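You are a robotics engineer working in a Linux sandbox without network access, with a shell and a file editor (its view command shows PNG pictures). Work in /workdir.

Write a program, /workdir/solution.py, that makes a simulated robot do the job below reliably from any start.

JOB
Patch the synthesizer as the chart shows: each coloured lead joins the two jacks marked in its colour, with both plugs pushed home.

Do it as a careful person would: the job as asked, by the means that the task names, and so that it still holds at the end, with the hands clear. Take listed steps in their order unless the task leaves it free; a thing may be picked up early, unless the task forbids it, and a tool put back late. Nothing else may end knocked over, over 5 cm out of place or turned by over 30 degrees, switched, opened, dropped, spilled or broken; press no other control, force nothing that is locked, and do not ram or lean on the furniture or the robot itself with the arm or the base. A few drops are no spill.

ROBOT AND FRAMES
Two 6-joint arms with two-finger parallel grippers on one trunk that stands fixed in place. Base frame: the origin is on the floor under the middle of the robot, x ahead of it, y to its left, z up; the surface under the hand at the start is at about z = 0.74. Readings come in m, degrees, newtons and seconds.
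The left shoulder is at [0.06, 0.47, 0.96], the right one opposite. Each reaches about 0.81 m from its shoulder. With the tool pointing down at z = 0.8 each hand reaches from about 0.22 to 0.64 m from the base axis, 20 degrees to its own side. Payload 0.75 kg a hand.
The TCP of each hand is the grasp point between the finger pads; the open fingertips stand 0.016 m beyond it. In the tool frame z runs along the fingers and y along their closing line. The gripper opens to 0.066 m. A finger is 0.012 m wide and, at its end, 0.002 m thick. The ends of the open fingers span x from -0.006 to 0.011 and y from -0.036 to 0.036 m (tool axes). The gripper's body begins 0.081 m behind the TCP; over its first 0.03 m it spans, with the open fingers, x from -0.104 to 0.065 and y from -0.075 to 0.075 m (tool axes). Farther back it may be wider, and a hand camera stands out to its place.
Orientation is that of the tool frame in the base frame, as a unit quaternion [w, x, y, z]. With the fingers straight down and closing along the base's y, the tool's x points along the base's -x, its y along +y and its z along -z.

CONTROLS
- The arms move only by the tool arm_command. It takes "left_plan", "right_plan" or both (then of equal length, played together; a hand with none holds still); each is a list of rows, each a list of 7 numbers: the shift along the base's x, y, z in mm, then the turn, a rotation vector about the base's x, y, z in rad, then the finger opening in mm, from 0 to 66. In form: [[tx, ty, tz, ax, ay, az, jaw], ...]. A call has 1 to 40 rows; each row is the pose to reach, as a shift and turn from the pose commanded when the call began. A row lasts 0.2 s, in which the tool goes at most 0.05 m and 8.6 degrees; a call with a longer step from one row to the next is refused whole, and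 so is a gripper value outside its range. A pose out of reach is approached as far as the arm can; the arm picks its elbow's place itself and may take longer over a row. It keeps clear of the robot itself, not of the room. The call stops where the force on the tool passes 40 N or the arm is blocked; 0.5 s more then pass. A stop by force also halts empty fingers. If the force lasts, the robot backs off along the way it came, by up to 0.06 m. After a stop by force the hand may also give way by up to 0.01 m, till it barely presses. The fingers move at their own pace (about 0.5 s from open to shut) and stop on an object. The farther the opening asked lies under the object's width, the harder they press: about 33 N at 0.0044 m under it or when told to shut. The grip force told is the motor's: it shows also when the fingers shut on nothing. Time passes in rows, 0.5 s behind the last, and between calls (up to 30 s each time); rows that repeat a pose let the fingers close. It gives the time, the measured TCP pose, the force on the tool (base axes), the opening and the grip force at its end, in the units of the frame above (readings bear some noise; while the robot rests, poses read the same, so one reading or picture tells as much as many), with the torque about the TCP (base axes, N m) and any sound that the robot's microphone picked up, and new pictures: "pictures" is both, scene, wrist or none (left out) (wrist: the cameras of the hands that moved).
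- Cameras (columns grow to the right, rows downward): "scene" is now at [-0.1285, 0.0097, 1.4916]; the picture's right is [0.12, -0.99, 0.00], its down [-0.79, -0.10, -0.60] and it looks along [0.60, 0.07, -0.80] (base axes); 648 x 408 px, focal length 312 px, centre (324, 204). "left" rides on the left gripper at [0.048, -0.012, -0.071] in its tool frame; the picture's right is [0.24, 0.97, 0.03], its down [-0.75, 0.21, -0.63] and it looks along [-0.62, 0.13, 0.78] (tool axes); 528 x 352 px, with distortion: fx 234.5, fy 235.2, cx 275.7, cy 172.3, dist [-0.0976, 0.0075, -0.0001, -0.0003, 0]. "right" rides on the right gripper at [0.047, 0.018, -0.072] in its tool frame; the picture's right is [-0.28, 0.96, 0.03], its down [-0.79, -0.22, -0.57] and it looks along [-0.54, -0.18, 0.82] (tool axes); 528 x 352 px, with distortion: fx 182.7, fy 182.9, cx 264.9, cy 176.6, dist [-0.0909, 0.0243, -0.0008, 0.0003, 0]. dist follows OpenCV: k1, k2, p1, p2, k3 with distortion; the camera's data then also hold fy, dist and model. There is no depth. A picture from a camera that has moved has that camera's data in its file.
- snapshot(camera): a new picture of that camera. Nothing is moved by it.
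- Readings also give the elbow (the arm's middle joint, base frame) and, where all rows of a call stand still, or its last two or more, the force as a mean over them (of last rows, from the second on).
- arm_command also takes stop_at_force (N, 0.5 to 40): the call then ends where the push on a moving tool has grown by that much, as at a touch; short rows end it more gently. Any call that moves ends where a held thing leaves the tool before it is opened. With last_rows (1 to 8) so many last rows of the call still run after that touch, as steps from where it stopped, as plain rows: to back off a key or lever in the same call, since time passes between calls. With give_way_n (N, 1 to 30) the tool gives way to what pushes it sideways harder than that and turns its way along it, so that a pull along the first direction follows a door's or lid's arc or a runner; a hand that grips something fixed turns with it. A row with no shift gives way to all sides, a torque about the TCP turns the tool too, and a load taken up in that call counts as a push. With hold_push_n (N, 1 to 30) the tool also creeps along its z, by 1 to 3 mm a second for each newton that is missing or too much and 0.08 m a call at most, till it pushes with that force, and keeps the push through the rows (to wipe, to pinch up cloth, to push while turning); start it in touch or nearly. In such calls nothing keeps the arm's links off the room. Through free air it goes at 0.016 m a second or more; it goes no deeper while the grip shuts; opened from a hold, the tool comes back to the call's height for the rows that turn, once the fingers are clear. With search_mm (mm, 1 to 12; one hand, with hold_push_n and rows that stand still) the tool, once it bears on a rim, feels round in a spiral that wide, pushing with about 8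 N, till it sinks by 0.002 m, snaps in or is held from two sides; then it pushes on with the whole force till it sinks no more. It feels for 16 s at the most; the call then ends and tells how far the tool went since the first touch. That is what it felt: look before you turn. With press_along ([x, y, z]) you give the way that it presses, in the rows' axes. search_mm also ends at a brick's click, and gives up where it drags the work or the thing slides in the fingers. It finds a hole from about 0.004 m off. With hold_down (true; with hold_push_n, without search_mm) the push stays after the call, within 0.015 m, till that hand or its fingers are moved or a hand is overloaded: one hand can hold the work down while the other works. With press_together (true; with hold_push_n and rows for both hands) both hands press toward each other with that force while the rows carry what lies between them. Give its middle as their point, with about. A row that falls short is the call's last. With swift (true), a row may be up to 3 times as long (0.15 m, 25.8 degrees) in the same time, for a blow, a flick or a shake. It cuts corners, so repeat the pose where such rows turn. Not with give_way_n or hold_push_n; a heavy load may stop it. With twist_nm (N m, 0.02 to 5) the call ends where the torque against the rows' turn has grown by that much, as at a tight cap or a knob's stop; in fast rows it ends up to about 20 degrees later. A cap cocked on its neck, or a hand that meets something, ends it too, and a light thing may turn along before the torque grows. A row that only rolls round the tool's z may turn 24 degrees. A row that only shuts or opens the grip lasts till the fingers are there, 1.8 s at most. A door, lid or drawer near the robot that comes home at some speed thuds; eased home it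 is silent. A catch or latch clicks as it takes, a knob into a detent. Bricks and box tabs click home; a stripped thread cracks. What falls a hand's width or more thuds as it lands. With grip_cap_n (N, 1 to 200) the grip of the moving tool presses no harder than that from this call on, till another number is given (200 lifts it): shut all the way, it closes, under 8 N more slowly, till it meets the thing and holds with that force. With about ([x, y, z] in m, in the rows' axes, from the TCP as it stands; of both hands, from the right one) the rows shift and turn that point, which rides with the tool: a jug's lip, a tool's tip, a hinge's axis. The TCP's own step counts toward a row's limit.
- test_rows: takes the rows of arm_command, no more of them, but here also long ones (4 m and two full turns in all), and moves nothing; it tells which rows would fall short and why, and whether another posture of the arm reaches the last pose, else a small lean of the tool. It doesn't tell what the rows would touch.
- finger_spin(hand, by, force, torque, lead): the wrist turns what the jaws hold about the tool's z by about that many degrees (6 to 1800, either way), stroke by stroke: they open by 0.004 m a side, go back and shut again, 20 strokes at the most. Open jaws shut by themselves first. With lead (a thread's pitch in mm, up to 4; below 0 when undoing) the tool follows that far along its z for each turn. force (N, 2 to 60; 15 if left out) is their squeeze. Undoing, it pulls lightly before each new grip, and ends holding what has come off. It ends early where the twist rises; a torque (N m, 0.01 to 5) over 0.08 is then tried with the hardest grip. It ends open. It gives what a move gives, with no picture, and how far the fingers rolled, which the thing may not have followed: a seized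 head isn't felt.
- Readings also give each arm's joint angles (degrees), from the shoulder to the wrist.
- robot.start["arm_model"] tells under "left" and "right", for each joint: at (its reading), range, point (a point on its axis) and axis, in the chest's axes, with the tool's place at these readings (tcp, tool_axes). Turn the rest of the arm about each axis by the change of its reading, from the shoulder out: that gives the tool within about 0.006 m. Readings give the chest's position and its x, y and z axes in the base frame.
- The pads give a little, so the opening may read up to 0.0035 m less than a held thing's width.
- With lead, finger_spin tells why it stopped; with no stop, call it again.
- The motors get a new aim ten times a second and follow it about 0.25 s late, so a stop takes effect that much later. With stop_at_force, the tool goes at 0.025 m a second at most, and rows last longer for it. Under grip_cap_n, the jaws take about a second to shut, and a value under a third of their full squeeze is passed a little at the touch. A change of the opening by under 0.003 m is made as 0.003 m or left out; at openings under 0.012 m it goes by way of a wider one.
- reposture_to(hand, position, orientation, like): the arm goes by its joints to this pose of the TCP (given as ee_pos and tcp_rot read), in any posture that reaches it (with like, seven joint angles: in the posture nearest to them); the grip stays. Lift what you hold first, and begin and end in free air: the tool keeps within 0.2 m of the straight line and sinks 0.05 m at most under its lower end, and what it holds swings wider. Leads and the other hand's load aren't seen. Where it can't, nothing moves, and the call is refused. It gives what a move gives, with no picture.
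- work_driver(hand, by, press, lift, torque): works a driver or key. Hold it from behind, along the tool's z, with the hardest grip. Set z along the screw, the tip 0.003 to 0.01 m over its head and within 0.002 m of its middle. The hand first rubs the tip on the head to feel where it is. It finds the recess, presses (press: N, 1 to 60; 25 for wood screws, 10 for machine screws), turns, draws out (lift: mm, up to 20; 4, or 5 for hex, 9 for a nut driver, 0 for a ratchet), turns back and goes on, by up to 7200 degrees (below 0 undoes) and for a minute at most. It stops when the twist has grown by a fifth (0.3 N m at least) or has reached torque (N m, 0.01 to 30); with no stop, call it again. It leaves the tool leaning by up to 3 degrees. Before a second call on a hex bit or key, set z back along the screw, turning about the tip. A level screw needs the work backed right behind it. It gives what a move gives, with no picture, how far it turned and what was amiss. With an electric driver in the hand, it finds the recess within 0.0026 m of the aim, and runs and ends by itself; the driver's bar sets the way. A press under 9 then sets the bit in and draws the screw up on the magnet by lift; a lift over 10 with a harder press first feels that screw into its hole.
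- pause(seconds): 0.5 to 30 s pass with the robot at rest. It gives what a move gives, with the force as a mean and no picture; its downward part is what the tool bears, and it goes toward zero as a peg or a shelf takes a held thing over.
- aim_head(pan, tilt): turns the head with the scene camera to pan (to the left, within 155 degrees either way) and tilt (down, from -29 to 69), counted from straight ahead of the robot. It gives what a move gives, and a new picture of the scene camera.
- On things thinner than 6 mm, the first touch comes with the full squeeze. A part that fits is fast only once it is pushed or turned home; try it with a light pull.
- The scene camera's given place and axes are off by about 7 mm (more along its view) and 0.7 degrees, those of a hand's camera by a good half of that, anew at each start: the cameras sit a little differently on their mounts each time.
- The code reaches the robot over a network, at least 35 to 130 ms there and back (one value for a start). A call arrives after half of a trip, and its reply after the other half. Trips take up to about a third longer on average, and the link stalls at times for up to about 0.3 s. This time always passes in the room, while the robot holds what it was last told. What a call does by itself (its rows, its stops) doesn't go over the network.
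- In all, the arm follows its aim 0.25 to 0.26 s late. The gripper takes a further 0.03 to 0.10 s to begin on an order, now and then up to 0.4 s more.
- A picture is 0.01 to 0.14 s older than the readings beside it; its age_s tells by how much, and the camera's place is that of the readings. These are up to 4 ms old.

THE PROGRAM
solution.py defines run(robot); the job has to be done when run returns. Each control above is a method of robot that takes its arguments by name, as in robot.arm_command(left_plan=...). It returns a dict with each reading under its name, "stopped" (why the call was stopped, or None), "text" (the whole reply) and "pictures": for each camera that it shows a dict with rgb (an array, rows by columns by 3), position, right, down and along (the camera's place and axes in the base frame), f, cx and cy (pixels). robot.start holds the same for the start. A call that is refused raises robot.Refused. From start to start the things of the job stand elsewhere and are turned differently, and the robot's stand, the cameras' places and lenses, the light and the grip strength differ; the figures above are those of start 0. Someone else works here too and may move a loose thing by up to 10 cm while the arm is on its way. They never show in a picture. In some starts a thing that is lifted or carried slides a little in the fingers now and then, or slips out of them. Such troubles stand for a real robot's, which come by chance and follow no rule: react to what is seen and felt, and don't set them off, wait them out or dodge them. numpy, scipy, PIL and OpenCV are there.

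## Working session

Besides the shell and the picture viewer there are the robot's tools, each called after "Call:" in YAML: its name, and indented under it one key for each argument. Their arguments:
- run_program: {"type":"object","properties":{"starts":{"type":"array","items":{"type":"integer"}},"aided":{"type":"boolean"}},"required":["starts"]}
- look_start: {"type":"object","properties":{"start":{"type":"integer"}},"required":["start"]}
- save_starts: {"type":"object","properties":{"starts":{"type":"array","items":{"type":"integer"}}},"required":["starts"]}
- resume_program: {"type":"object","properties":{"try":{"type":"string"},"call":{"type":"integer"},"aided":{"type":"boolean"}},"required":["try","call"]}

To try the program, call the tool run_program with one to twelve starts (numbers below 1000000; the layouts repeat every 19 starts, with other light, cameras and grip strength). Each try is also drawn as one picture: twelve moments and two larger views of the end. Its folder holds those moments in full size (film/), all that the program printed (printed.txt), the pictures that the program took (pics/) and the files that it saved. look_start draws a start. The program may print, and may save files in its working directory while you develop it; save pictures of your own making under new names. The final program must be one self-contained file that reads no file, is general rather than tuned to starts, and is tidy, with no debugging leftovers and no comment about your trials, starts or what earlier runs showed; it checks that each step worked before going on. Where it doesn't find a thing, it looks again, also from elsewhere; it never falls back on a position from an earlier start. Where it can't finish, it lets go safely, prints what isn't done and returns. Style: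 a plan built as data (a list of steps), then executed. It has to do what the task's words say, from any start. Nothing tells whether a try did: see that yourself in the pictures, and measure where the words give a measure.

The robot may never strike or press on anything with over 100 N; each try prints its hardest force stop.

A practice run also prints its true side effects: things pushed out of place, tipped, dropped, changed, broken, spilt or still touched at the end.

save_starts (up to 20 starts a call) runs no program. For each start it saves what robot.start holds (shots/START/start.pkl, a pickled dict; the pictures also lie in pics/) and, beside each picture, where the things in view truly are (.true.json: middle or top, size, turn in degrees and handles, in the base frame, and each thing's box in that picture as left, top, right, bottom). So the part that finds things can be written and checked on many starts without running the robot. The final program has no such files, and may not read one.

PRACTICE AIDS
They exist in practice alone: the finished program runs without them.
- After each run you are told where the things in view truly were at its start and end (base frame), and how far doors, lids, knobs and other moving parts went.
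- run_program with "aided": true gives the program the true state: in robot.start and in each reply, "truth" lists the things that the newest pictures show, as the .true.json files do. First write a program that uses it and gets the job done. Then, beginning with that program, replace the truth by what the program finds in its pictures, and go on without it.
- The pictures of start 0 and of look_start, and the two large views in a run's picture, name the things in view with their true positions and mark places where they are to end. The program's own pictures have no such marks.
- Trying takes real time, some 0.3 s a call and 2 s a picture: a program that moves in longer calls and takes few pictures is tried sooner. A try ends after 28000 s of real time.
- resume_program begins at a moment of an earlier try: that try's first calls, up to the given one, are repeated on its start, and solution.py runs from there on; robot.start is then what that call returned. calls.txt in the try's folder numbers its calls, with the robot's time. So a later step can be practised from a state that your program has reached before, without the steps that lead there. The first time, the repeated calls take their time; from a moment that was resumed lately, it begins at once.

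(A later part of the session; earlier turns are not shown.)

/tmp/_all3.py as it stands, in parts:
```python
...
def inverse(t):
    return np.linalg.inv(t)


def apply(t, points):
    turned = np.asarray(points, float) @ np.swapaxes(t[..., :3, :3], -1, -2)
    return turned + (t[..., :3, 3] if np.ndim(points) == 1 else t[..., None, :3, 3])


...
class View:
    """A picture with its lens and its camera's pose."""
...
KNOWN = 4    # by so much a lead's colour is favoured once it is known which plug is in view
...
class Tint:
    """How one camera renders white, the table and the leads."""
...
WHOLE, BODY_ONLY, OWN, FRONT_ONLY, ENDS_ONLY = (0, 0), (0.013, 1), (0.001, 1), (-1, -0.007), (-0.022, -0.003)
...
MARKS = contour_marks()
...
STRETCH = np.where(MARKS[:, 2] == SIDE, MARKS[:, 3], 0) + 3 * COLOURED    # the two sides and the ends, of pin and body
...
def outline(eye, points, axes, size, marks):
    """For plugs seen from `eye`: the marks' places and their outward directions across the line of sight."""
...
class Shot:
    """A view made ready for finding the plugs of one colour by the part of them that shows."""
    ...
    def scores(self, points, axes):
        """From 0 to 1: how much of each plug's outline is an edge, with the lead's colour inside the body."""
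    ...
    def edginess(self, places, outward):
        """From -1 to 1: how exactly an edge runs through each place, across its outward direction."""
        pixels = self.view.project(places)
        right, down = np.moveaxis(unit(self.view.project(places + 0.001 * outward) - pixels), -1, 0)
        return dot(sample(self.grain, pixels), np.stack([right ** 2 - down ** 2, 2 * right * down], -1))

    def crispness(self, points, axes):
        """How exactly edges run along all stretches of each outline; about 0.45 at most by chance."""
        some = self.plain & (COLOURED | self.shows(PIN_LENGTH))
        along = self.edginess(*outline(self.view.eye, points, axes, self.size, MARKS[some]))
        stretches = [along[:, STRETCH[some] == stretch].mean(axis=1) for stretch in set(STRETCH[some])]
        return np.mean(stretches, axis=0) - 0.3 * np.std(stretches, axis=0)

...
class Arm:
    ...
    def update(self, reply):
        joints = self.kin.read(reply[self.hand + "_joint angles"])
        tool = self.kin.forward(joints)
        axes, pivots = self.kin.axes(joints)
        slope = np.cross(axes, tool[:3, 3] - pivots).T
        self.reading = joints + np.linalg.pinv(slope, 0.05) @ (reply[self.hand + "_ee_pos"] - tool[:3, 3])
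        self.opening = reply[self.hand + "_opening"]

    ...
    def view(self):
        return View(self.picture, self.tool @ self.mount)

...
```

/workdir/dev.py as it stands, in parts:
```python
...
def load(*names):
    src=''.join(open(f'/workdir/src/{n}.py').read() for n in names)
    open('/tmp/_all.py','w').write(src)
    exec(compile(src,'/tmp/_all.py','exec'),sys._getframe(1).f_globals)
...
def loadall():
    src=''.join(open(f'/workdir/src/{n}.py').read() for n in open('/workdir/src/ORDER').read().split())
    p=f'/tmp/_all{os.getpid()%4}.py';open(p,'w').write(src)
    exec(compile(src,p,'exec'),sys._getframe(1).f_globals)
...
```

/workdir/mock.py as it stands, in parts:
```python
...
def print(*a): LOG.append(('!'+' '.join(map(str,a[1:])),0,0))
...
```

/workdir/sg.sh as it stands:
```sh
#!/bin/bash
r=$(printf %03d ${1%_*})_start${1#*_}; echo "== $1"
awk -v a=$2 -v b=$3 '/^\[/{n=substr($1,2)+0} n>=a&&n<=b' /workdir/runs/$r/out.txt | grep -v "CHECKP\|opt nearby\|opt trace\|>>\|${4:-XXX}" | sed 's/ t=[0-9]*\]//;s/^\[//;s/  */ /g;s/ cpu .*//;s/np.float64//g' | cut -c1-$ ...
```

```bash
cd /workdir && python vw.py 3 0.8 38_59:1218,1220,1236,1256 38_64:1215-1221 38_57:1335-1338 | head; python - <<'E'
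import cv2; print(cv2.imread('/workdir/v/a.png').shape)
E
```

```text
(843, 1266, 3)
```

View /workdir/v/a.png

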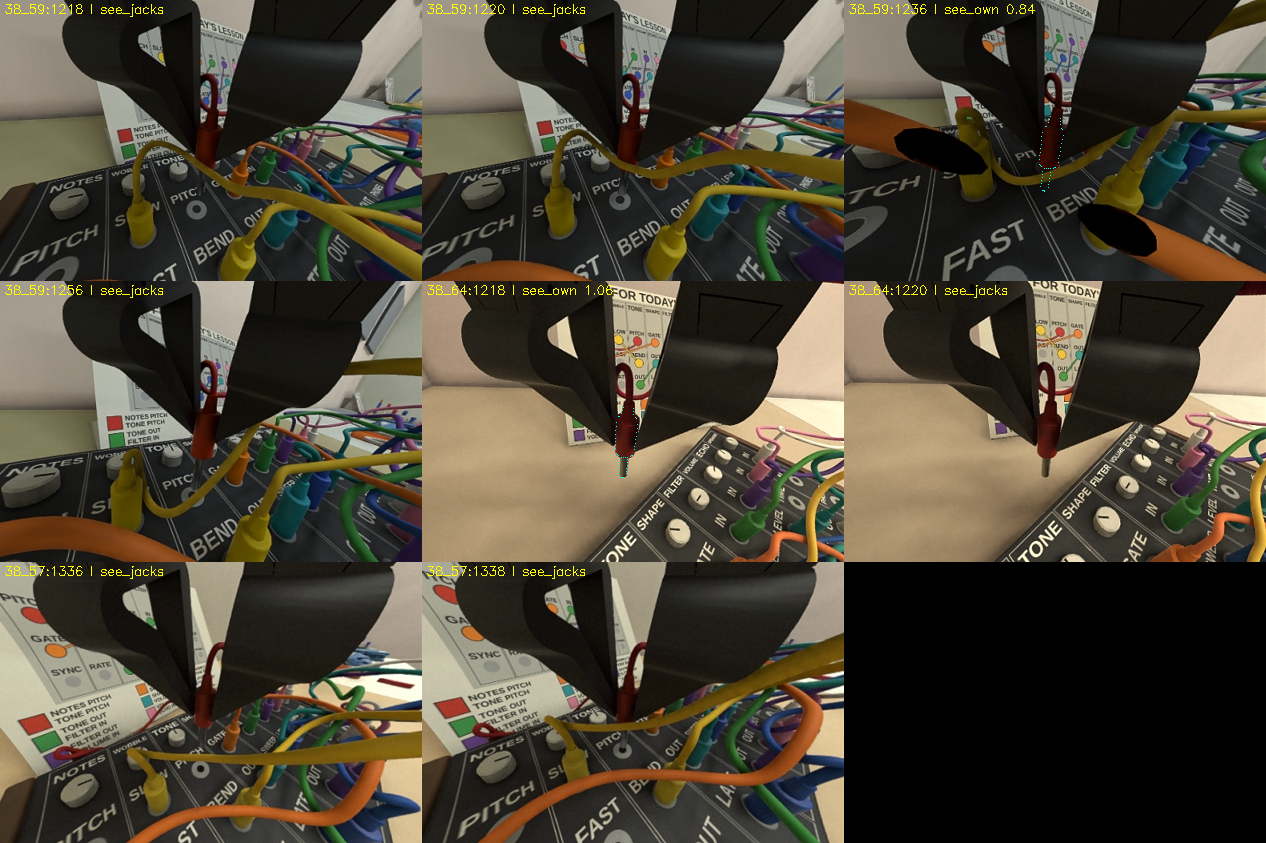

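```bash
cd /workdir && W=150 ./sg.sh 38_57 1227 1249 "dry\|fit see_own\|opt travel"; W=150 ./sg.sh 38_57 1280 1283 "opt travel"; W=150 ./sg.sh 38_59 1534 1552 "opt travel\|fit see_own" | grep -v "fit see_plug" ; python vw.py 4 0.6 38_57:1229-1249,1283 38_59:1536-1552
```

```text
== 38_57
1227 SHOW_PLUG left red
1227 opt show_plug 0.0 0.27 0.12 1.16 0.01 -0.00 -1.34 0.54 1.25
1228 mv travel l 269 125 1184 e 0.8 1.4 1.0 F 6 -7 5 o 12.4 r 215 92 1154 e -2.3 0.2 -0.4 F 0 -8 -1 o 65.6
1229 fit see_slant 1.15 d 0.9 -2.0 9.3 tilt -0.5 0.0
1230 held see_slant 10.9 0.3 29.9 lat 0.2 slid 6.3 0.88
1230 slant held 10.9 0.3 29.9 phi 21.1 1.15
1230 HAND_OVER left red
1230 opt plan_meeting 3.7 0.37 0.09 1.19 -0.35 0.29 -0.56 1.32 1.36
1231 mv travel l 380 96 1213 e 1.1 -1.6 -1.2 F 0 -1 2 o 12.4 r 310 36 1204 e -1.7 0.2 -0.6 F -1 1 -3 o 53.7
1233 fit see_plug 0.40 d -13.3 1.7 12.2 tilt -29.2 -1.5
1233 fit see_plug 0.30 d -3.1 5.6 7.5 tilt 15.1 -3.8
1233 fit see_plug 0.35 d -2.2 1.1 15.5 tilt -8.8 -0.1
1233 fit see_plug 0.35 d -10.8 5.4 5.0 tilt -6.6 -4.8
1233 fit see_plug 0.35 d 9.0 1.2 14.2 tilt 13.7 0.1
1233 fit see_plug 0.53 d -4.3 2.8 8.7 tilt -1.1 0.2
1233 fit see_plug 0.34 d 19.1 0.9 8.6 tilt 33.5 1.7
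1233 fit see_plug 0.26 d -7.6 -15.3 10.0 tilt 12.5 -0.8
1233 fit see_plug 0.47 d 8.6 0.0 18.6 tilt 7.6 2.8
Trouble: the red plug has turned in the left hand
1233 RECOVER
1233 HAND_OVER left red
1233 opt plan_meeting -1.5 0.40 -0.03 1.20 0.21 0.53 -1.76 1.64 1.30
1234 mv travel l 415 -21 1228 e 0.6 -0.8 -1.6 F -6 4 -1 o 12.4 r 417 -94 1158 e -0.7 -0.3 1.3 F 6 1 -2 o 53.7
1236 fit see_plug 0.51 d 2.1 1.4 -3.8 tilt -6.2 0.4
1236 fit see_plug 0.23 d -3.6 6.4 -0.9 tilt -14.6 -2.6
1236 fit see_plug 0.71 d 3.0 3.9 -11.0 tilt -0.3 12.5
1236 fit see_plug 0.52 d 5.7 1.4 3.9 tilt 14.2 -0.5
1236 fit see_plug 0.72 d -11.5 -1.2 -10.5 tilt -20.9 0.3
1236 fit see_plug 0.46 d 8.1 5.8 1.1 tilt 12.8 4.9
1236 fit see_plug 0.72 d -9.6 -1.3 -6.4 tilt 1.4 0.3
1236 fit see_plug 0.49 d 0.9 7.6 1.1 tilt -8.7 3.7
1236 fit see_plug 0.73 d -6.3 -1.3 -3.2 tilt 23.5 0.2
Trouble: the red plug has turned in the left hand
1236 RECOVER
1236 HAND_OVER left red
1236 opt plan_meeting -0.4 0.44 -0.03 1.18 0.05 0.02 -1.45 0.42 1.34
Trouble: a move was stopped: stopped in row 28 (left hand): the force on the tool passed its limit at 40 N (the readings are from after the stop); the
1237 RECOVER
1238 mv withdraw l 427 1 1230 e -9.0 -9.0 -5.4 F -4 -1 -12 o 12.4
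1239 mv withdraw l 413 9 1249 e -14.2 -8.7 -3.5 F -15 6 -20 o 12.4
1241 mv withdraw r 354 -92 1023 e -0.1 0.5 5.0 F -4 -6 -4 o 53.7
1242 mv withdraw r 348 -86 1058 e -0.6 0.8 8.1 F -6 -11 -5 o 53.7
1243 HAND_OVER left red
1243 opt plan_meeting -5.9 0.39 -0.01 1.20 -0.42 0.54 -0.33 1.53 1.37
1244 mv travel l 399 4 1217 e -0.9 -1.7 -6.2 F -3 6 -6 o 12.4 r 353 -64 1236 e 0.5 1.5 -1.2 F 0 0 3 o 53.7
1246 fit see_plug 0.22 d -6.9 3.0 22.3 tilt 7.5 0.1
1246 fit see_plug 0.47 d -7.7 4.8 19.1 tilt 14.0 0.3
1246 fit see_plug 0.47 d 2.5 -5.4 26.8 tilt -8.0 -2.0
1246 fit see_plug 0.25 d -6.0 3.2 7.2 tilt 31.6 -0.7
1246 fit see_plug 0.61 d -6.9 -4.5 23.9 tilt -29.2 0.2
1246 fit see_plug 0.25 d -9.5 5.1 0.9 tilt 20.8 -1.2
1246 fit see_plug 0.52 d 5.8 -7.4 20.5 tilt -14.0 -1.1
1246 fit see_plug 0.40 d -9.2 6.5 -3.5 tilt 5.2 -0.5
1246 fit see_plug 0.56 d 16.5 -2.5 17.7 tilt 4.7 5.1
Trouble: the red plug has turned in the left hand
1246 RECOVER
1246 HAND_OVER left red
1246 opt plan_meeting 2.8 0.42 0.11 1.17 -0.33 -0.31 -2.53 1.43 1.44
1247 mv travel l 396 109 1210 e 0.1 -1.4 -0.5 F -3 3 -4 o 12.4 r 372 44 1159 e -1.0 0.7 -2.9 F -2 -4 0 o 53.7
1249 fit see_plug 0.83 d -5.2 0.4 -12.6 tilt 30.5 -0.6
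Trouble: the red plug has turned in the left hand
1249 RECOVER
1249 PUT_DOWN left
== 38_57
1280 mv lift_lead l 475 498 1145 e -0.6 -0.7 -2.5 F 1 -0 -4 o 12.4
1280 HAND_OVER left red
1280 opt plan_meeting -6.8 0.41 -0.10 1.19 0.18 0.16 -0.93 1.12 1.42
1281 mv travel l 405 -96 1209 e -0.6 0.6 -0.6 F -6 12 -8 o 12.4 r 338 -138 1180 e -0.9 0.3 1.6 F 3 5 2 o 53.7
1283 fit see_plug 0.78 d 0.4 3.9 -1.3 tilt 1.0 9.3
1283 opt plan_take 1.9 -0.04 1.56
Trouble: the right arm cannot go straight there
1283 RECOVER
1283 HAND_OVER left red
1283 opt plan_meeting -6.4 0.42 -0.10 1.22 -0.39 0.86 -0.88 1.77 1.33
== 38_59
1534 mv withdraw r 396 170 958 e -3.0 0.8 -6.2 F 6 15 -3 o 35.6
1534 SHOW_PLUG left red
1534 opt show_plug -7.1 0.30 0.17 0.98 -0.04 -0.19 -1.05 0.92 1.50
1535 mv travel l 296 175 1006 e 0.2 -1.7 0.5 F 6 -5 -0 o 13.6 r 263 125 966 e -2.9 1.5 -3.1 F 2 9 -5 o 65.6
1536 fit see_slant 0.70 d -0.3 0.9 -8.4 tilt -3.3 0.0
1537 held see_slant 2.4 -0.1 15.2 lat -0.4 slid 8.6 0.80
1537 slant held 2.4 -0.1 15.2 phi 19.7 0.70
Trouble: the red plug does not find its jack
1537 RECOVER
1537 HAND_OVER left red
1537 opt plan_meeting 0.1 0.31 0.19 0.98 -0.16 0.32 -0.65 1.48 1.28
1538 mv travel l 315 198 987 e -0.2 -0.4 -2.6 F -5 3 -2 o 13.6 r 259 135 982 e -2.3 0.9 -3.5 F -0 1 -5 o 53.6
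Trouble: the right hand does not see the red plug
1540 RECOVER
1540 HAND_OVER left red
1540 opt plan_meeting -0.3 0.30 0.20 0.99 0.28 0.64 -1.17 1.37 1.34
1541 mv travel l 308 202 1001 e 0.6 -0.1 -1.7 F -7 4 -2 o 13.6 r 237 153 994 e -3.0 1.6 -2.5 F 2 10 -2 o 53.6
1543 opt plan_take 2.5 0.06 1.28
Trouble: the right arm cannot go straight there
1543 RECOVER
1543 HAND_OVER left red
1543 opt plan_meeting -2.2 0.32 0.20 0.97 0.17 0.17 -1.09 0.82 1.38
1544 mv travel l 324 199 984 e -0.2 -1.0 -0.3 F 0 1 -4 o 13.6 r 305 127 939 e -2.8 1.1 -3.6 F 1 1 3 o 53.6
1546 opt plan_take 2.4 -0.07 1.33
Trouble: the right arm cannot go straight there
1546 RECOVER
1546 HAND_OVER left red
1546 opt plan_meeting -6.9 0.31 0.13 0.97 -0.55 0.56 -0.58 1.58 1.29
1547 mv travel l 312 138 978 e 0.2 -0.1 -2.6 F 1 -1 2 o 13.6 r 277 67 1009 e -2.9 1.9 -1.4 F 2 3 -3 o 53.6
Trouble: the red plug has turned in the left hand
1549 RECOVER
1549 HAND_OVER left red
1549 opt plan_meeting -0.8 0.34 0.20 0.98 0.15 -0.07 -0.88 1.50 1.39
1550 mv travel l 324 207 1005 e -0.3 -1.0 -1.0 F -0 -1 1 o 13.6 r 353 128 953 e -2.6 1.1 -0.5 F -6 -6 3 o 53.6
Trouble: the red plug has turned in the left hand
1552 RECOVER
1552 PUT_DOWN left
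```

View /workdir/v/a.png

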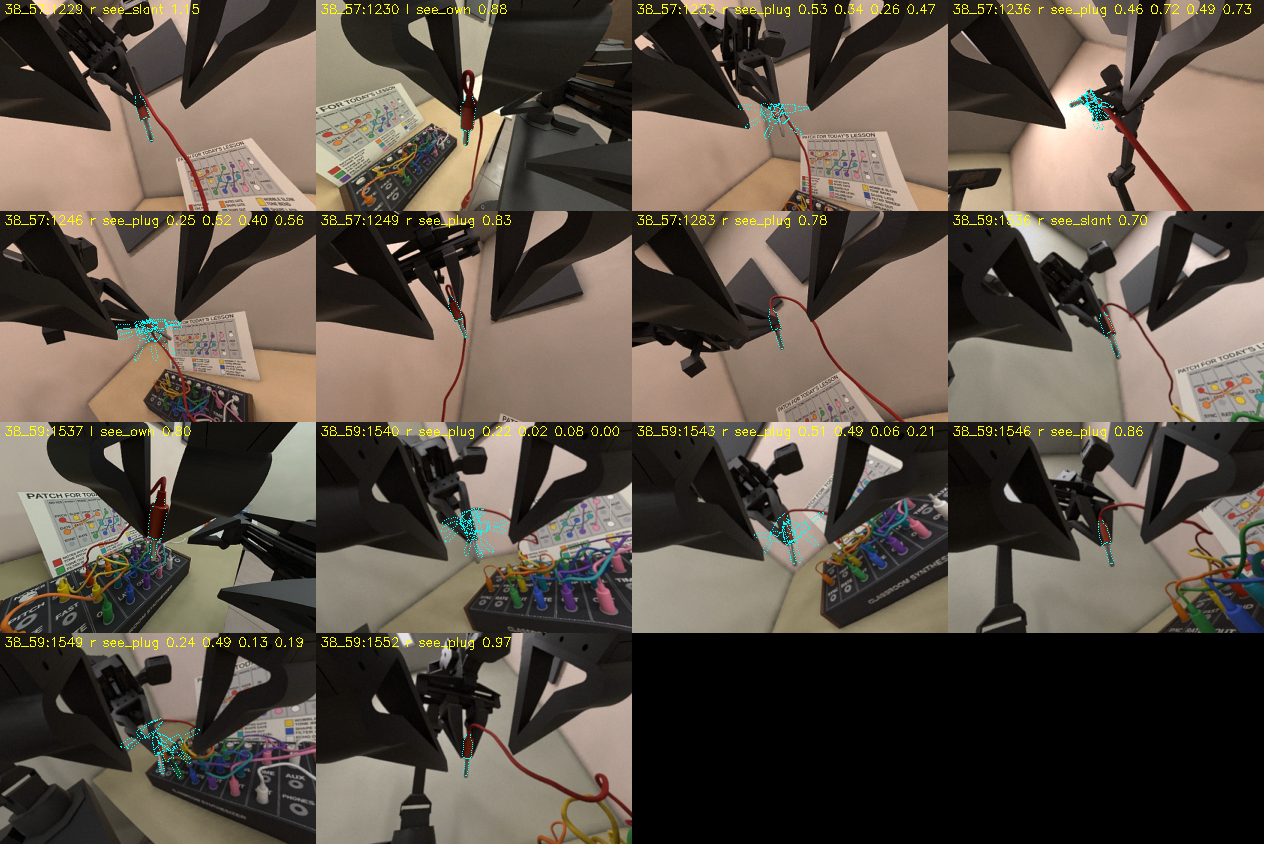

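```bash
cd /workdir && python sm.py 38 75 | cut -c1-900; python sm.py 38 58 | cut -c1-1000; W=150 ./sg.sh 38_75 110 135 "opt travel\|fit see_own" | head -50
```

```text
start75 
  white: P74 H90 H100 C112 <right hand does not see white plug> C118 HANG118 <right hand does not see white plug> C121 HANG121 <right hand does not see white plug> C124 HANG124 <right hand does not see white plug> Il127.. P153 <white plug is no longer where it was seen> P206 <white plug is no longer where it was seen> U241 S259 Il262.. U288 S306 Il309.. U336 S354 Il357..... U413 S431 Il434.. U463 S481 Il484... U519 S537 Il540.. U564 S582 Il585.. U611 S629 Il632... U667 S685 Il688.. U710 S728 Il731.. U757 S776 Il779.. U806 S825 Il828.. U853 S872 Il875.. U901 S919 Il922.. U949 S967 Il970.. U994 S1012 Il1015.. U1037 S1055 Il1058.... S1103 <white plug does not find its jack> H1106 H1116 Il1128b.. U1172 S1190 Il1193b.. U1236 S1254 Il1257b.. U1300 S1319 Il1322b.. U1362 S1380 Il1383b.. U1424 S1442 Il1445b.. U1488 S1506 Il1509 THUDb..... S1577 <white plug does not find its jack> H1580 <right han
start58 
  white: P74 <white plug is no longer where it was seen> P87 H103 <white plug has turned in left hand> H106 <right hand does not see white plug> H109 <right hand does not see white plug> H112 <right hand does not see white plug> H115 <white plug has turned in left hand> D118 P125 H145 <right hand does not see white plug> H148 C160 Ir176.. H200 T212 Ir219.. L241 
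  pink: P245 H261 C273 Il289 S293 <pink plug does not find its jack> Il296 S300 <pink plug does not find its jack> H304 C316 Il332b.. H373 T385 Il392.. L415 
  purple: P419 H435 C447 Il463.. H489 T501 Il508.. L534 
  blue: P538 H554 C566 Il590.. H611 T623 Il630.. L656 
  teal: P660 H676 H686 C698 Il714 <left camera does not see jacks> Il724.. H750 T762 <something holds right arm back> T766 <right hand got no good hold> T774 Il781.. L806 
  green: P810 H826 H838 C850 Il866b S891 <green plug does not find its jack> H895 C907 Il923 <a move was stopped: stopped in row 6 (left hand): force on t> Exception: too many troubles
== 38_75
110 mv hand_over r 309 107 1177 e 0.5 0.6 -1.5 F 5 11 4 o 66.1
111 fit see_slant 0.86 d 1.1 2.0 -1.9 tilt 4.8 0.0
112 held see_slant 9.2 0.2 22.6 lat 0.4 slid 0.2 0.68
112 slant held 9.2 0.2 22.6 phi 28.9 0.86
112 CATCH_OTHER_END left white
112 opt plan_take 1.7 -0.22 1.29
113 mv travel r 377 65 979 e -0.6 1.1 2.5 F 0 2 2 o 66.1
114 fit see_plug 0.43 d 31.2 -4.0 -9.9 tilt 13.6 -3.1
114 fit see_plug 0.32 d -29.9 64.7 -15.6 tilt -5.8 29.3
114 fit see_plug 0.46 d 7.1 11.4 -1.0 tilt -13.0 14.1
114 fit see_plug 0.45 d 5.6 -15.0 -1.8 tilt -15.4 -17.5
114 fit see_plug 0.31 d 13.2 -19.9 -9.6 tilt -12.5 -19.9
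114 fit see_plug 0.60 d 67.1 -39.7 17.6 tilt -9.4 14.9
114 fit see_plug 0.30 d 17.1 34.4 2.5 tilt 20.8 10.6
114 opt plan_take 9.3 0.21 0.68
115 mv travel r 344 102 829 e -0.3 -0.6 1.0 F 0 0 3 o 65.7
116 fit see_plug 0.12 0.11 d -0.2 14.2 1.3 tilt 9.6 5.3
Trouble: the right hand does not see the white plug
116 RECOVER
117 mv withdraw r 341 85 851 e 1.1 0.1 0.3 F 3 6 -8 o 66.1
118 mv withdraw r 338 68 873 e 0.7 0.4 0.6 F 4 8 -6 o 66.1
118 CATCH_OTHER_END left white
118 HANG_ANEW left
118 opt hang_anew -1.0 0.36 0.12 1.19 -0.02 0.15 -0.40
119 mv travel l 357 122 1212 e 0.6 -1.4 0.6 F 2 -2 4 o 11.8 r 369 -421 1121 e -0.7 -0.8 1.4 F 1 0 -2 o 66.1
119 opt plan_take 1.8 0.23 1.31
120 mv travel r 338 73 979 e 0.2 -0.9 1.6 F -2 -7 1 o 66.1
121 fit see_plug 0.42 d 15.1 9.2 -12.1 tilt 0.1 6.1
121 fit see_plug 0.31 d 41.2 30.7 11.1 tilt 5.0 -12.2
121 fit see_plug 0.28 d 38.8 33.4 16.1 tilt 10.0 -21.3
121 fit see_plug 0.35 d -14.9 -8.0 -10.8 tilt -23.8 -2.9
121 fit see_plug 0.31 d 4.3 -18.5 -11.6 tilt -5.0 -9.4
121 fit see_plug 0.34 d 21.1 -12.8 -19.1 tilt 0.2 -24.6
121 fit see_plug 0.45 d 27.8 11.2 -25.3 tilt 8.3 1.9
Trouble: the right hand does not see the white plug
121 RECOVER
121 CATCH_OTHER_END left white
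121 HANG_ANEW left
121 opt hang_anew -3.7 0.36 0.13 1.19 0.02 0.17 -0.78
122 mv travel l 362 133 1220 e -0.3 1.4 3.0 F 1 -2 -2 o 12.2 r 369 -419 1123 e -1.0 0.9 3.1 F 4 3 4 o 66.1
122 opt plan_take 2.6 0.23 1.29
123 mv travel r 434 46 989 e -1.2 1.3 4.0 F -7 -6 0 o 66.1
124 fit see_plug 0.33 d 7.2 13.0 -4.5 tilt 8.3 0.1
124 fit see_plug 0.33 d 7.2 36.5 -19.7 tilt 7.6 31.9
124 fit see_plug 0.30 d 10.0 10.8 -3.2 tilt -9.5 10.4
124 fit see_plug 0.34 d -17.6 1.2 -5.6 tilt -20.4 -14.7
124 fit see_plug 0.35 d -54.3 15.8 17.3 tilt -26.7 -7.7
124 fit see_plug 0.34 d -13.4 22.5 26.5 tilt 0.4 2.0
124 fit see_plug 0.34 d 31.5 16.0 -22.0 tilt 23.5 13.4
```

```bash
cd /workdir && python vw.py 3 0.8 38_75:114,121,124,127 38_58:106,109,112,115,148
```

```text
(no output)
```

View /workdir/v/a.png

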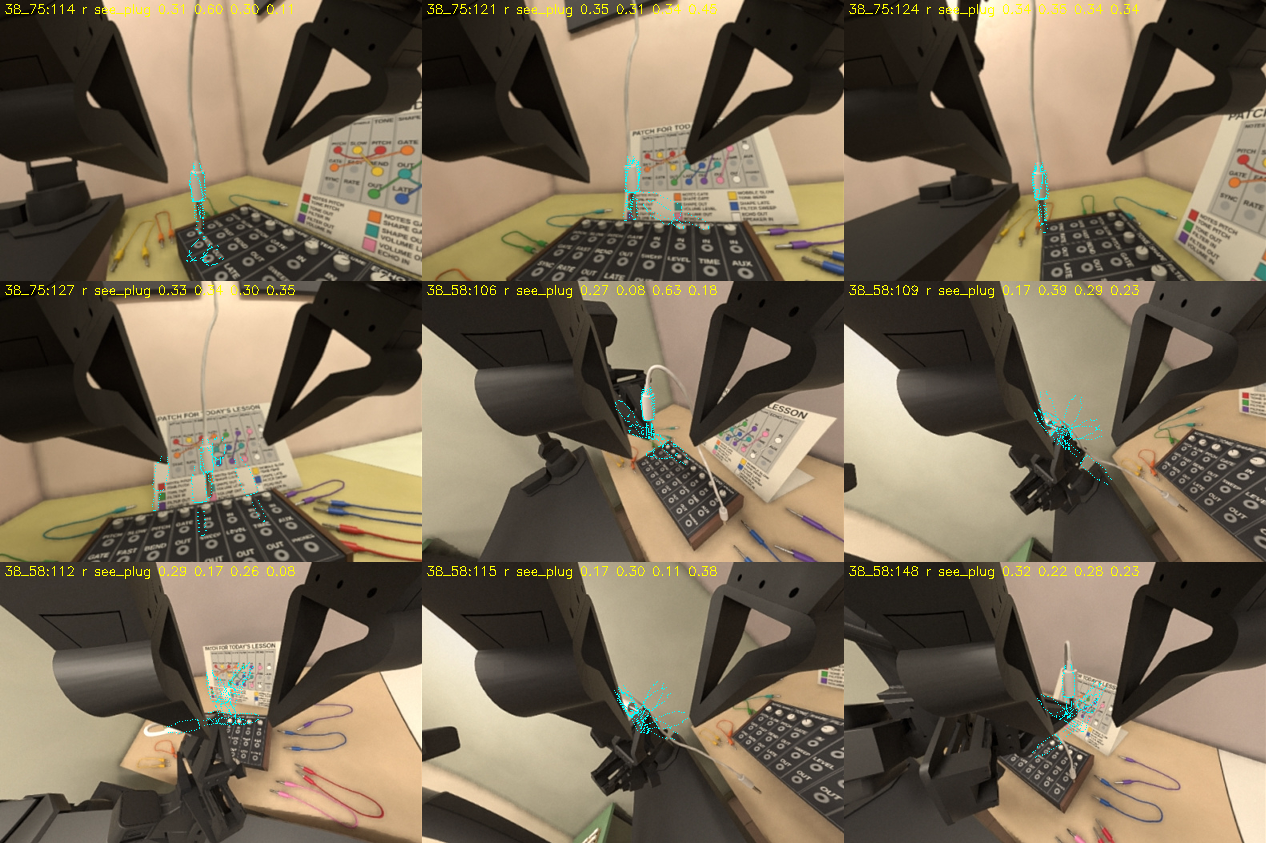

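```bash
cd /workdir && cat wb.py; sed -n 1,80p dev.py | grep -n "def views" -A14; ls runs | grep -c . ; ls -d runs/03[0-8]* | tr '\n' ' '
```

```text
from dev import *; loadall()
# collect white fits with their pictures
out=[]
for d in sorted(glob.glob('/workdir/runs/0[23]*_start*')):
    if not os.path.exists(d+'/views.pkl') or int(d.split('/')[-1][:3])<26: continue
    run='%d_%s'%(int(d.split('/')[-1][:3]),d.split('start')[1])
    try: shot,V,F,rig=views(run)
    except Exception as e: print(run,e);continue
    import re
    acts=[(int(m[1]),m[2]) for m in re.finditer(r'\[(\d+) t=\d+\] ([A-Z_]+) ',open(d+'/out.txt').read())]
    fs=[f for f in F if f['colour']=='white']
    for f in fs:
        a=[x for n,x in acts if n<f['n'][0]];f['act']=a[-1] if a else '';f['run']=run;f['size']=rig.room.size
        f['views']=[V[n] for n in f['n']];f['tint']=rig.arms[V[f['n'][0]]['cam']=='right'].tint.__dict__
    out+=fs
    if fs: print(run,len(fs),end='; ')
pickle.dump(out,open('/tmp/white.pkl','wb'))
print(Counter((f['act'],f['who']) for f in out))
56:def views(run):
57-    "({n: View}, entries, fits, rig) of a run"
58-    g=sys.modules['__main__'].__dict__;run=str(run)
59-    d=rundir(run) if run.isdigit() else '/workdir/runs/%03d_start%s'%(int(run.split('_')[0]),run.split('_')[1])
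60-    V,F=pickle.load(open(d+'/views.pkl','rb'))
61-    class L(dict):
62-        def __missing__(s,n): e=V[n];s[n]=g['View']({**e['picture'],'rgb':cv2.imdecode(e['picture']['rgb'],1)},e['place']);return s[n]
63-    rig=kept(sorted(glob.glob(d+'/state_*'),key=lambda p:int(p.split('_')[-1][:-4]))[0])[0];W=L()
64-    def shot(n,part=None,colour=None,favour=4):
65-        c=V[n]['cam'];return g['Shot'](W[n],rig.head_tint if c=='scene' else rig.arms[c=='right'].tint,colour or V[n]['colour'],rig.room.size,part or g['WHOLE'],favour)
66-    return shot,V,F,rig
96
runs/030_start0 runs/030_start1 runs/030_start10 runs/030_start12 runs/030_start3 runs/030_start4 runs/030_start7 runs/030_start9 runs/031_start3 runs/033_start3 runs/034_start12 runs/035_start12 runs/036_start20 runs/036_start25 runs/036_start26 runs/036_start28 runs/036_start29 runs/036_start30 runs/036_start32 runs/036_start33 runs/036_start34 runs/036_start35 runs/036_start36 runs/036_start56 runs/037_start20 runs/037_start26 runs/037_start28 runs/037_start32 runs/037_start33 runs/037_start56 runs/038_start57 runs/038_start58 runs/038_start59 runs/038_start61 runs/038_start64 runs/038_start66 runs/038_start68 runs/038_start70 runs/038_start71 runs/038_start72 runs/038_start74 runs/038_start75 
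```

```bash
cd /workdir && python wb.py | tail -c 400; cat > w5.py <<'E'
from dev import *; loadall()
W=pickle.load(open('/tmp/white.pkl','rb'))
def mk(f,part=WHOLE):
    e=f['views'][0];t=Tint();t.__dict__.update(f['tint'])
    return Shot(View({**e['picture'],'rgb':cv2.imdecode(e['picture']['rgb'],1)},e['place']),t,'white',f['size'],part,KNOWN)
if __name__=='__main__':
  seen=Counter()
  for f in W:
    if f['act']=='CATCH_OTHER_END' and f['who']=='see_plug' and f['spread'][2]>0.02:
        key=(f['run'],f['n'][0]);seen[key]+=1
        if seen[key]>1 and key!=('38_75',114) and key!=('38_75',127): continue
        s=mk(f);p=f['plug'];P,A=p[None,:3,3],p[None,:3,2]
        al=s.edginess(*outline(s.view.eye,P,A,s.size,MARKS))[0]
        print(key,'tr %.2f sc %.2f cr %.2f'%(f['scores'][0],s.scores(P,A)[0],s.crispness(P,A)[0]),np.round([al[STRETCH==k].mean() for k in(-1,1,0,2,4,3)],1),(apply(inverse(f['guess']),p[:3,3])*1e3).round())
E
python w5.py
```

```text
): 368, ('PLUG_IN', 'see_own'): 216, ('PICK_UP', 'pick_up'): 106, ('HAND_OVER', 'see_slant'): 69, ('PICK_UP', 'fitted'): 61, ('SHOW_PLUG', 'see_slant'): 42, ('PLUG_IN', 'see_standing'): 38, ('HAND_OVER', 'see_own'): 37, ('PLUG_IN', 'see_held'): 36, ('HAND_OVER', 'see_held'): 32, ('SHOW_PLUG', 'see_own'): 30, ('UNPLUG', 'see_own'): 25, ('HANG_ANEW', 'see_plug'): 21, ('SHOW_PLUG', 'see_held'): 12})
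('29_0', 1001) tr 0.45 sc 0.67 cr 0.69 [0.9 1.  0.9 0.3 1.  0.5] [ 16.  25. -16.]
('29_5', 909) tr 0.59 sc 0.82 cr 0.81 [1.  1.  0.9 0.7 0.9 0.6] [-7. 10.  3.]
('29_5', 927) tr 0.48 sc 0.55 cr 0.13 [-0.1 -0.  -0.   0.3  0.5  0.6] [10. -5.  1.]
('29_5', 953) tr 0.57 sc 0.63 cr 0.10 [-0.  -0.   0.   0.4  0.   0.7] [24. 30. -8.]
('29_5', 957) tr 0.56 sc 0.80 cr 0.82 [1.  1.  0.9 0.8 1.  0.5] [-6.  9.  3.]
('29_5', 975) tr 0.58 sc 0.69 cr 0.19 [ 0.2  0.  -0.   0.3  0.6  0.5] [ 6. -6.  2.]
('29_8', 979) tr 0.50 sc 0.55 cr 0.07 [-0.  -0.  -0.   0.   0.6  0.4] [  5. -20.   2.]
('29_8', 983) tr 0.47 sc 0.55 cr 0.07 [-0.  -0.   0.  -0.   0.6  0.4] [-13. -12.   9.]
('29_8', 988) tr 0.47 sc 0.54 cr 0.06 [-0.1 -0.  -0.  -0.   0.5  0.4] [ -4. -17.   7.]
('29_8', 992) tr 0.48 sc 0.56 cr 0.08 [-0.  -0.   0.  -0.   0.6  0.5] [  9. -23.   1.]
('36_20', 1081) tr 0.68 sc 0.68 cr 0.68 [0.9 1.  0.7 0.6 0.6 0.5] [  7. -12.  -8.]
('36_20', 1124) tr 0.65 sc 0.65 cr 0.32 [0.6 0.2 0.7 0.1 0.4 0.4] [79. 52.  6.]
('36_20', 1130) tr 0.50 sc 0.50 cr 0.15 [ 0.1  0.   0.8 -0.2  0.6  0.1] [-21. -24.  -3.]
('36_20', 1136) tr 0.38 sc 0.39 cr 0.18 [ 0.   0.   0.9 -0.1  0.7  0.2] [  7. -13. -12.]
('36_20', 1142) tr 0.76 sc 0.76 cr 0.09 [-0.4 -0.4  0.9  0.6  0.3  0.5] [67. 25.  3.]
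('36_20', 1328) tr 0.71 sc 0.72 cr 0.23 [ 0.2 -0.2  0.8  0.4  0.3  0.4] [79. 29.  1.]
('36_20', 1332) tr 0.45 sc 0.46 cr 0.12 [-0.3 -0.3  1.   0.1  0.2  0.8] [ -1. -38.  -6.]
('36_20', 1336) tr 0.50 sc 0.50 cr 0.11 [-0.  -0.   0.1  0.7  0.7 -0.1] [ 43.  28. -12.]
('36_20', 1340) tr 0.45 sc 0.45 cr 0.18 [ 0.2 -0.   0.9  0.4 -0.   0.2] [-28. -17.  -2.]
('36_25', 1105) tr 0.60 sc 0.59 cr 0.63 [0.9 0.9 0.9 0.5 0.6 0.4] [ 9. -8. -5.]
('36_26', 1694) tr 0.75 sc 0.75 cr 0.76 [0.9 1.  0.9 0.5 0.9 0.7] [-4. -7. -3.]
('36_28', 1401) tr 0.64 sc 0.64 cr 0.65 [0.9 1.  0.9 0.6 0.6 0.3] [-5. -4. -4.]
('36_29', 1067) tr 0.69 sc 0.69 cr 0.72 [0.9 0.9 0.9 0.6 0.7 0.5] [ 4. -4. -1.]
('36_30', 2371) tr 0.77 sc 0.77 cr 0.73 [0.8 1.  0.9 0.5 0.8 0.6] [-8. -8.  2.]
('36_32', 1756) tr 0.30 sc 0.30 cr 0.11 [ 0.8  0.8 -0.6 -0.2  0.6  0.1] [-53.  25.  19.]
('36_32', 1758) tr 0.61 sc 0.61 cr 0.13 [0.  0.  0.  0.5 0.1 0.6] [ 34. -15.   3.]
('36_32', 1776) tr 0.62 sc 0.61 cr 0.09 [ 0.   0.2 -0.1  0.3 -0.1  0.6] [100.   0.  11.]
('36_32', 1782) tr 0.60 sc 0.63 cr 0.14 [-0.   0.   0.1  0.4  0.2  0.8] [42. -5. -1.]
('36_33', 1209) tr 0.65 sc 0.64 cr 0.72 [0.9 1.  0.8 0.5 0.9 0.5] [ 13.  -9. -13.]
('36_34', 1762) tr 0.55 sc 0.56 cr 0.50 [0.5 0.9 0.9 0.6 0.3 0.2] [ -7. -11. -14.]
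('36_35', 1608) tr 0.58 sc 0.58 cr 0.69 [0.9 1.  0.6 0.6 0.7 0.6] [ 5. -3. -3.]
('36_36', 1566) tr 0.72 sc 0.72 cr 0.63 [0.6 0.9 0.8 0.9 0.3 0.7] [ 19.  14. -13.]
('36_56', 1449) tr 0.74 sc 0.74 cr 0.71 [0.9 1.  0.9 0.6 0.9 0.4] [ 7. 27. -1.]
('36_56', 1467) tr 0.71 sc 0.72 cr 0.72 [0.9 1.  0.9 0.6 0.9 0.4] [ 8. 26. -1.]
('36_56', 1567) tr 0.65 sc 0.64 cr 0.25 [ 0.3  0.1 -0.2  0.6  0.7  0.6] [-51. -28.   5.]
('36_56', 1571) tr 0.49 sc 0.52 cr 0.63 [1.  0.9 0.9 0.3 0.8 0.4] [65. -0. -2.]
('36_56', 1589) tr 0.63 sc 0.63 cr 0.84 [1.  0.9 0.9 0.8 1.  0.7] [  1. -63.   8.]
('36_56', 1632) tr 0.58 sc 0.57 cr 0.13 [ 0.  -0.   0.9 -0.   0.2  0.3] [  3.   1. -19.]
('37_20', 108) tr 0.78 sc 0.65 cr 0.66 [0.7 1.  1.  0.7 0.5 0.5] [-9. -7.  2.]
('37_26', 116) tr 1.02 sc 0.56 cr 0.78 [1.  0.9 1.  0.7 0.9 0.5] [  1. -18.   1.]
('37_28', 116) tr 0.76 sc 0.68 cr 0.65 [0.8 1.  1.  0.4 0.6 0.5] [-4.  1. -1.]
('37_32', 108) tr 0.81 sc 0.34 cr 0.68 [0.9 1.  0.9 0.4 0.8 0.5] [ -6.  -6. -14.]
('37_33', 170) tr 0.94 sc 0.67 cr 0.74 [1.  1.  0.8 0.7 0.7 0.5] [ -2. -11.  -3.]
('37_56', 120) tr 0.46 sc 0.81 cr 0.51 [0.3 0.4 0.8 0.7 0.8 0.4] [ 33.   3. -11.]
('38_57', 112) tr 1.01 sc 0.74 cr 0.78 [0.9 1.  0.9 0.8 0.7 0.6] [  3.   7. -11.]
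('38_58', 162) tr 0.65 sc 0.67 cr 0.59 [0.7 0.8 0.8 0.8 0.3 0.5] [15. -6.  1.]
('38_59', 126) tr 0.67 sc 0.63 cr 0.61 [0.7 0.7 0.9 0.5 0.4 0.8] [24.  8.  7.]
('38_61', 120) tr 0.54 sc 0.66 cr 0.55 [0.6 0.6 0.5 0.8 0.6 0.3] [  4. -13.  -2.]
('38_64', 116) tr 1.08 sc 0.68 cr 0.82 [0.9 1.  0.9 0.9 0.8 0.6] [ 4. 14. -8.]
('38_66', 108) tr 0.80 sc 0.68 cr 0.67 [0.9 0.9 1.  0.4 1.  0.4] [-15.  -6.   2.]
('38_68', 104) tr 0.76 sc 0.68 cr 0.66 [0.9 1.  0.9 0.3 0.9 0.5] [ 2. 21. -0.]
('38_70', 104) tr 0.78 sc 0.69 cr 0.66 [1.  1.  0.7 0.4 0.9 0.4] [ -8.  10. -11.]
('38_71', 104) tr 0.63 sc 0.70 cr 0.59 [0.8 1.  0.3 0.9 0.4 0.6] [ -2. -15.  -3.]
('38_72', 114) tr 0.82 sc 0.79 cr 0.67 [0.9 1.  0.9 0.7 0.5 0.5] [ 35.   1. -17.]
('38_74', 104) tr 0.90 sc 0.68 cr 0.72 [0.9 1.  0.8 0.8 0.6 0.5] [ 7.  6. -6.]
('38_75', 114) tr 0.43 sc 0.71 cr 0.49 [0.3 0.5 0.6 0.6 0.7 0.5] [ 31.  -4. -10.]
('38_75', 114) tr 0.32 sc 0.67 cr 0.44 [0.7 0.5 0.6 0.4 0.6 0.2] [-30.  65. -16.]
('38_75', 114) tr 0.46 sc 0.72 cr 0.50 [0.3 0.5 0.6 0.6 0.7 0.5] [ 7. 11. -1.]
('38_75', 114) tr 0.45 sc 0.72 cr 0.50 [0.3 0.5 0.6 0.6 0.7 0.5] [  6. -15.  -2.]
('38_75', 114) tr 0.31 sc 0.70 cr 0.37 [0.7 0.3 0.  0.5 0.6 0.5] [ 13. -20. -10.]
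('38_75', 114) tr 0.60 sc 0.53 cr 0.58 [0.8 0.6 0.9 0.8 0.4 0.3] [ 67. -40.  18.]
('38_75', 114) tr 0.30 sc 0.67 cr 0.41 [0.6 0.5 0.5 0.3 0.6 0.2] [17. 34.  2.]
```

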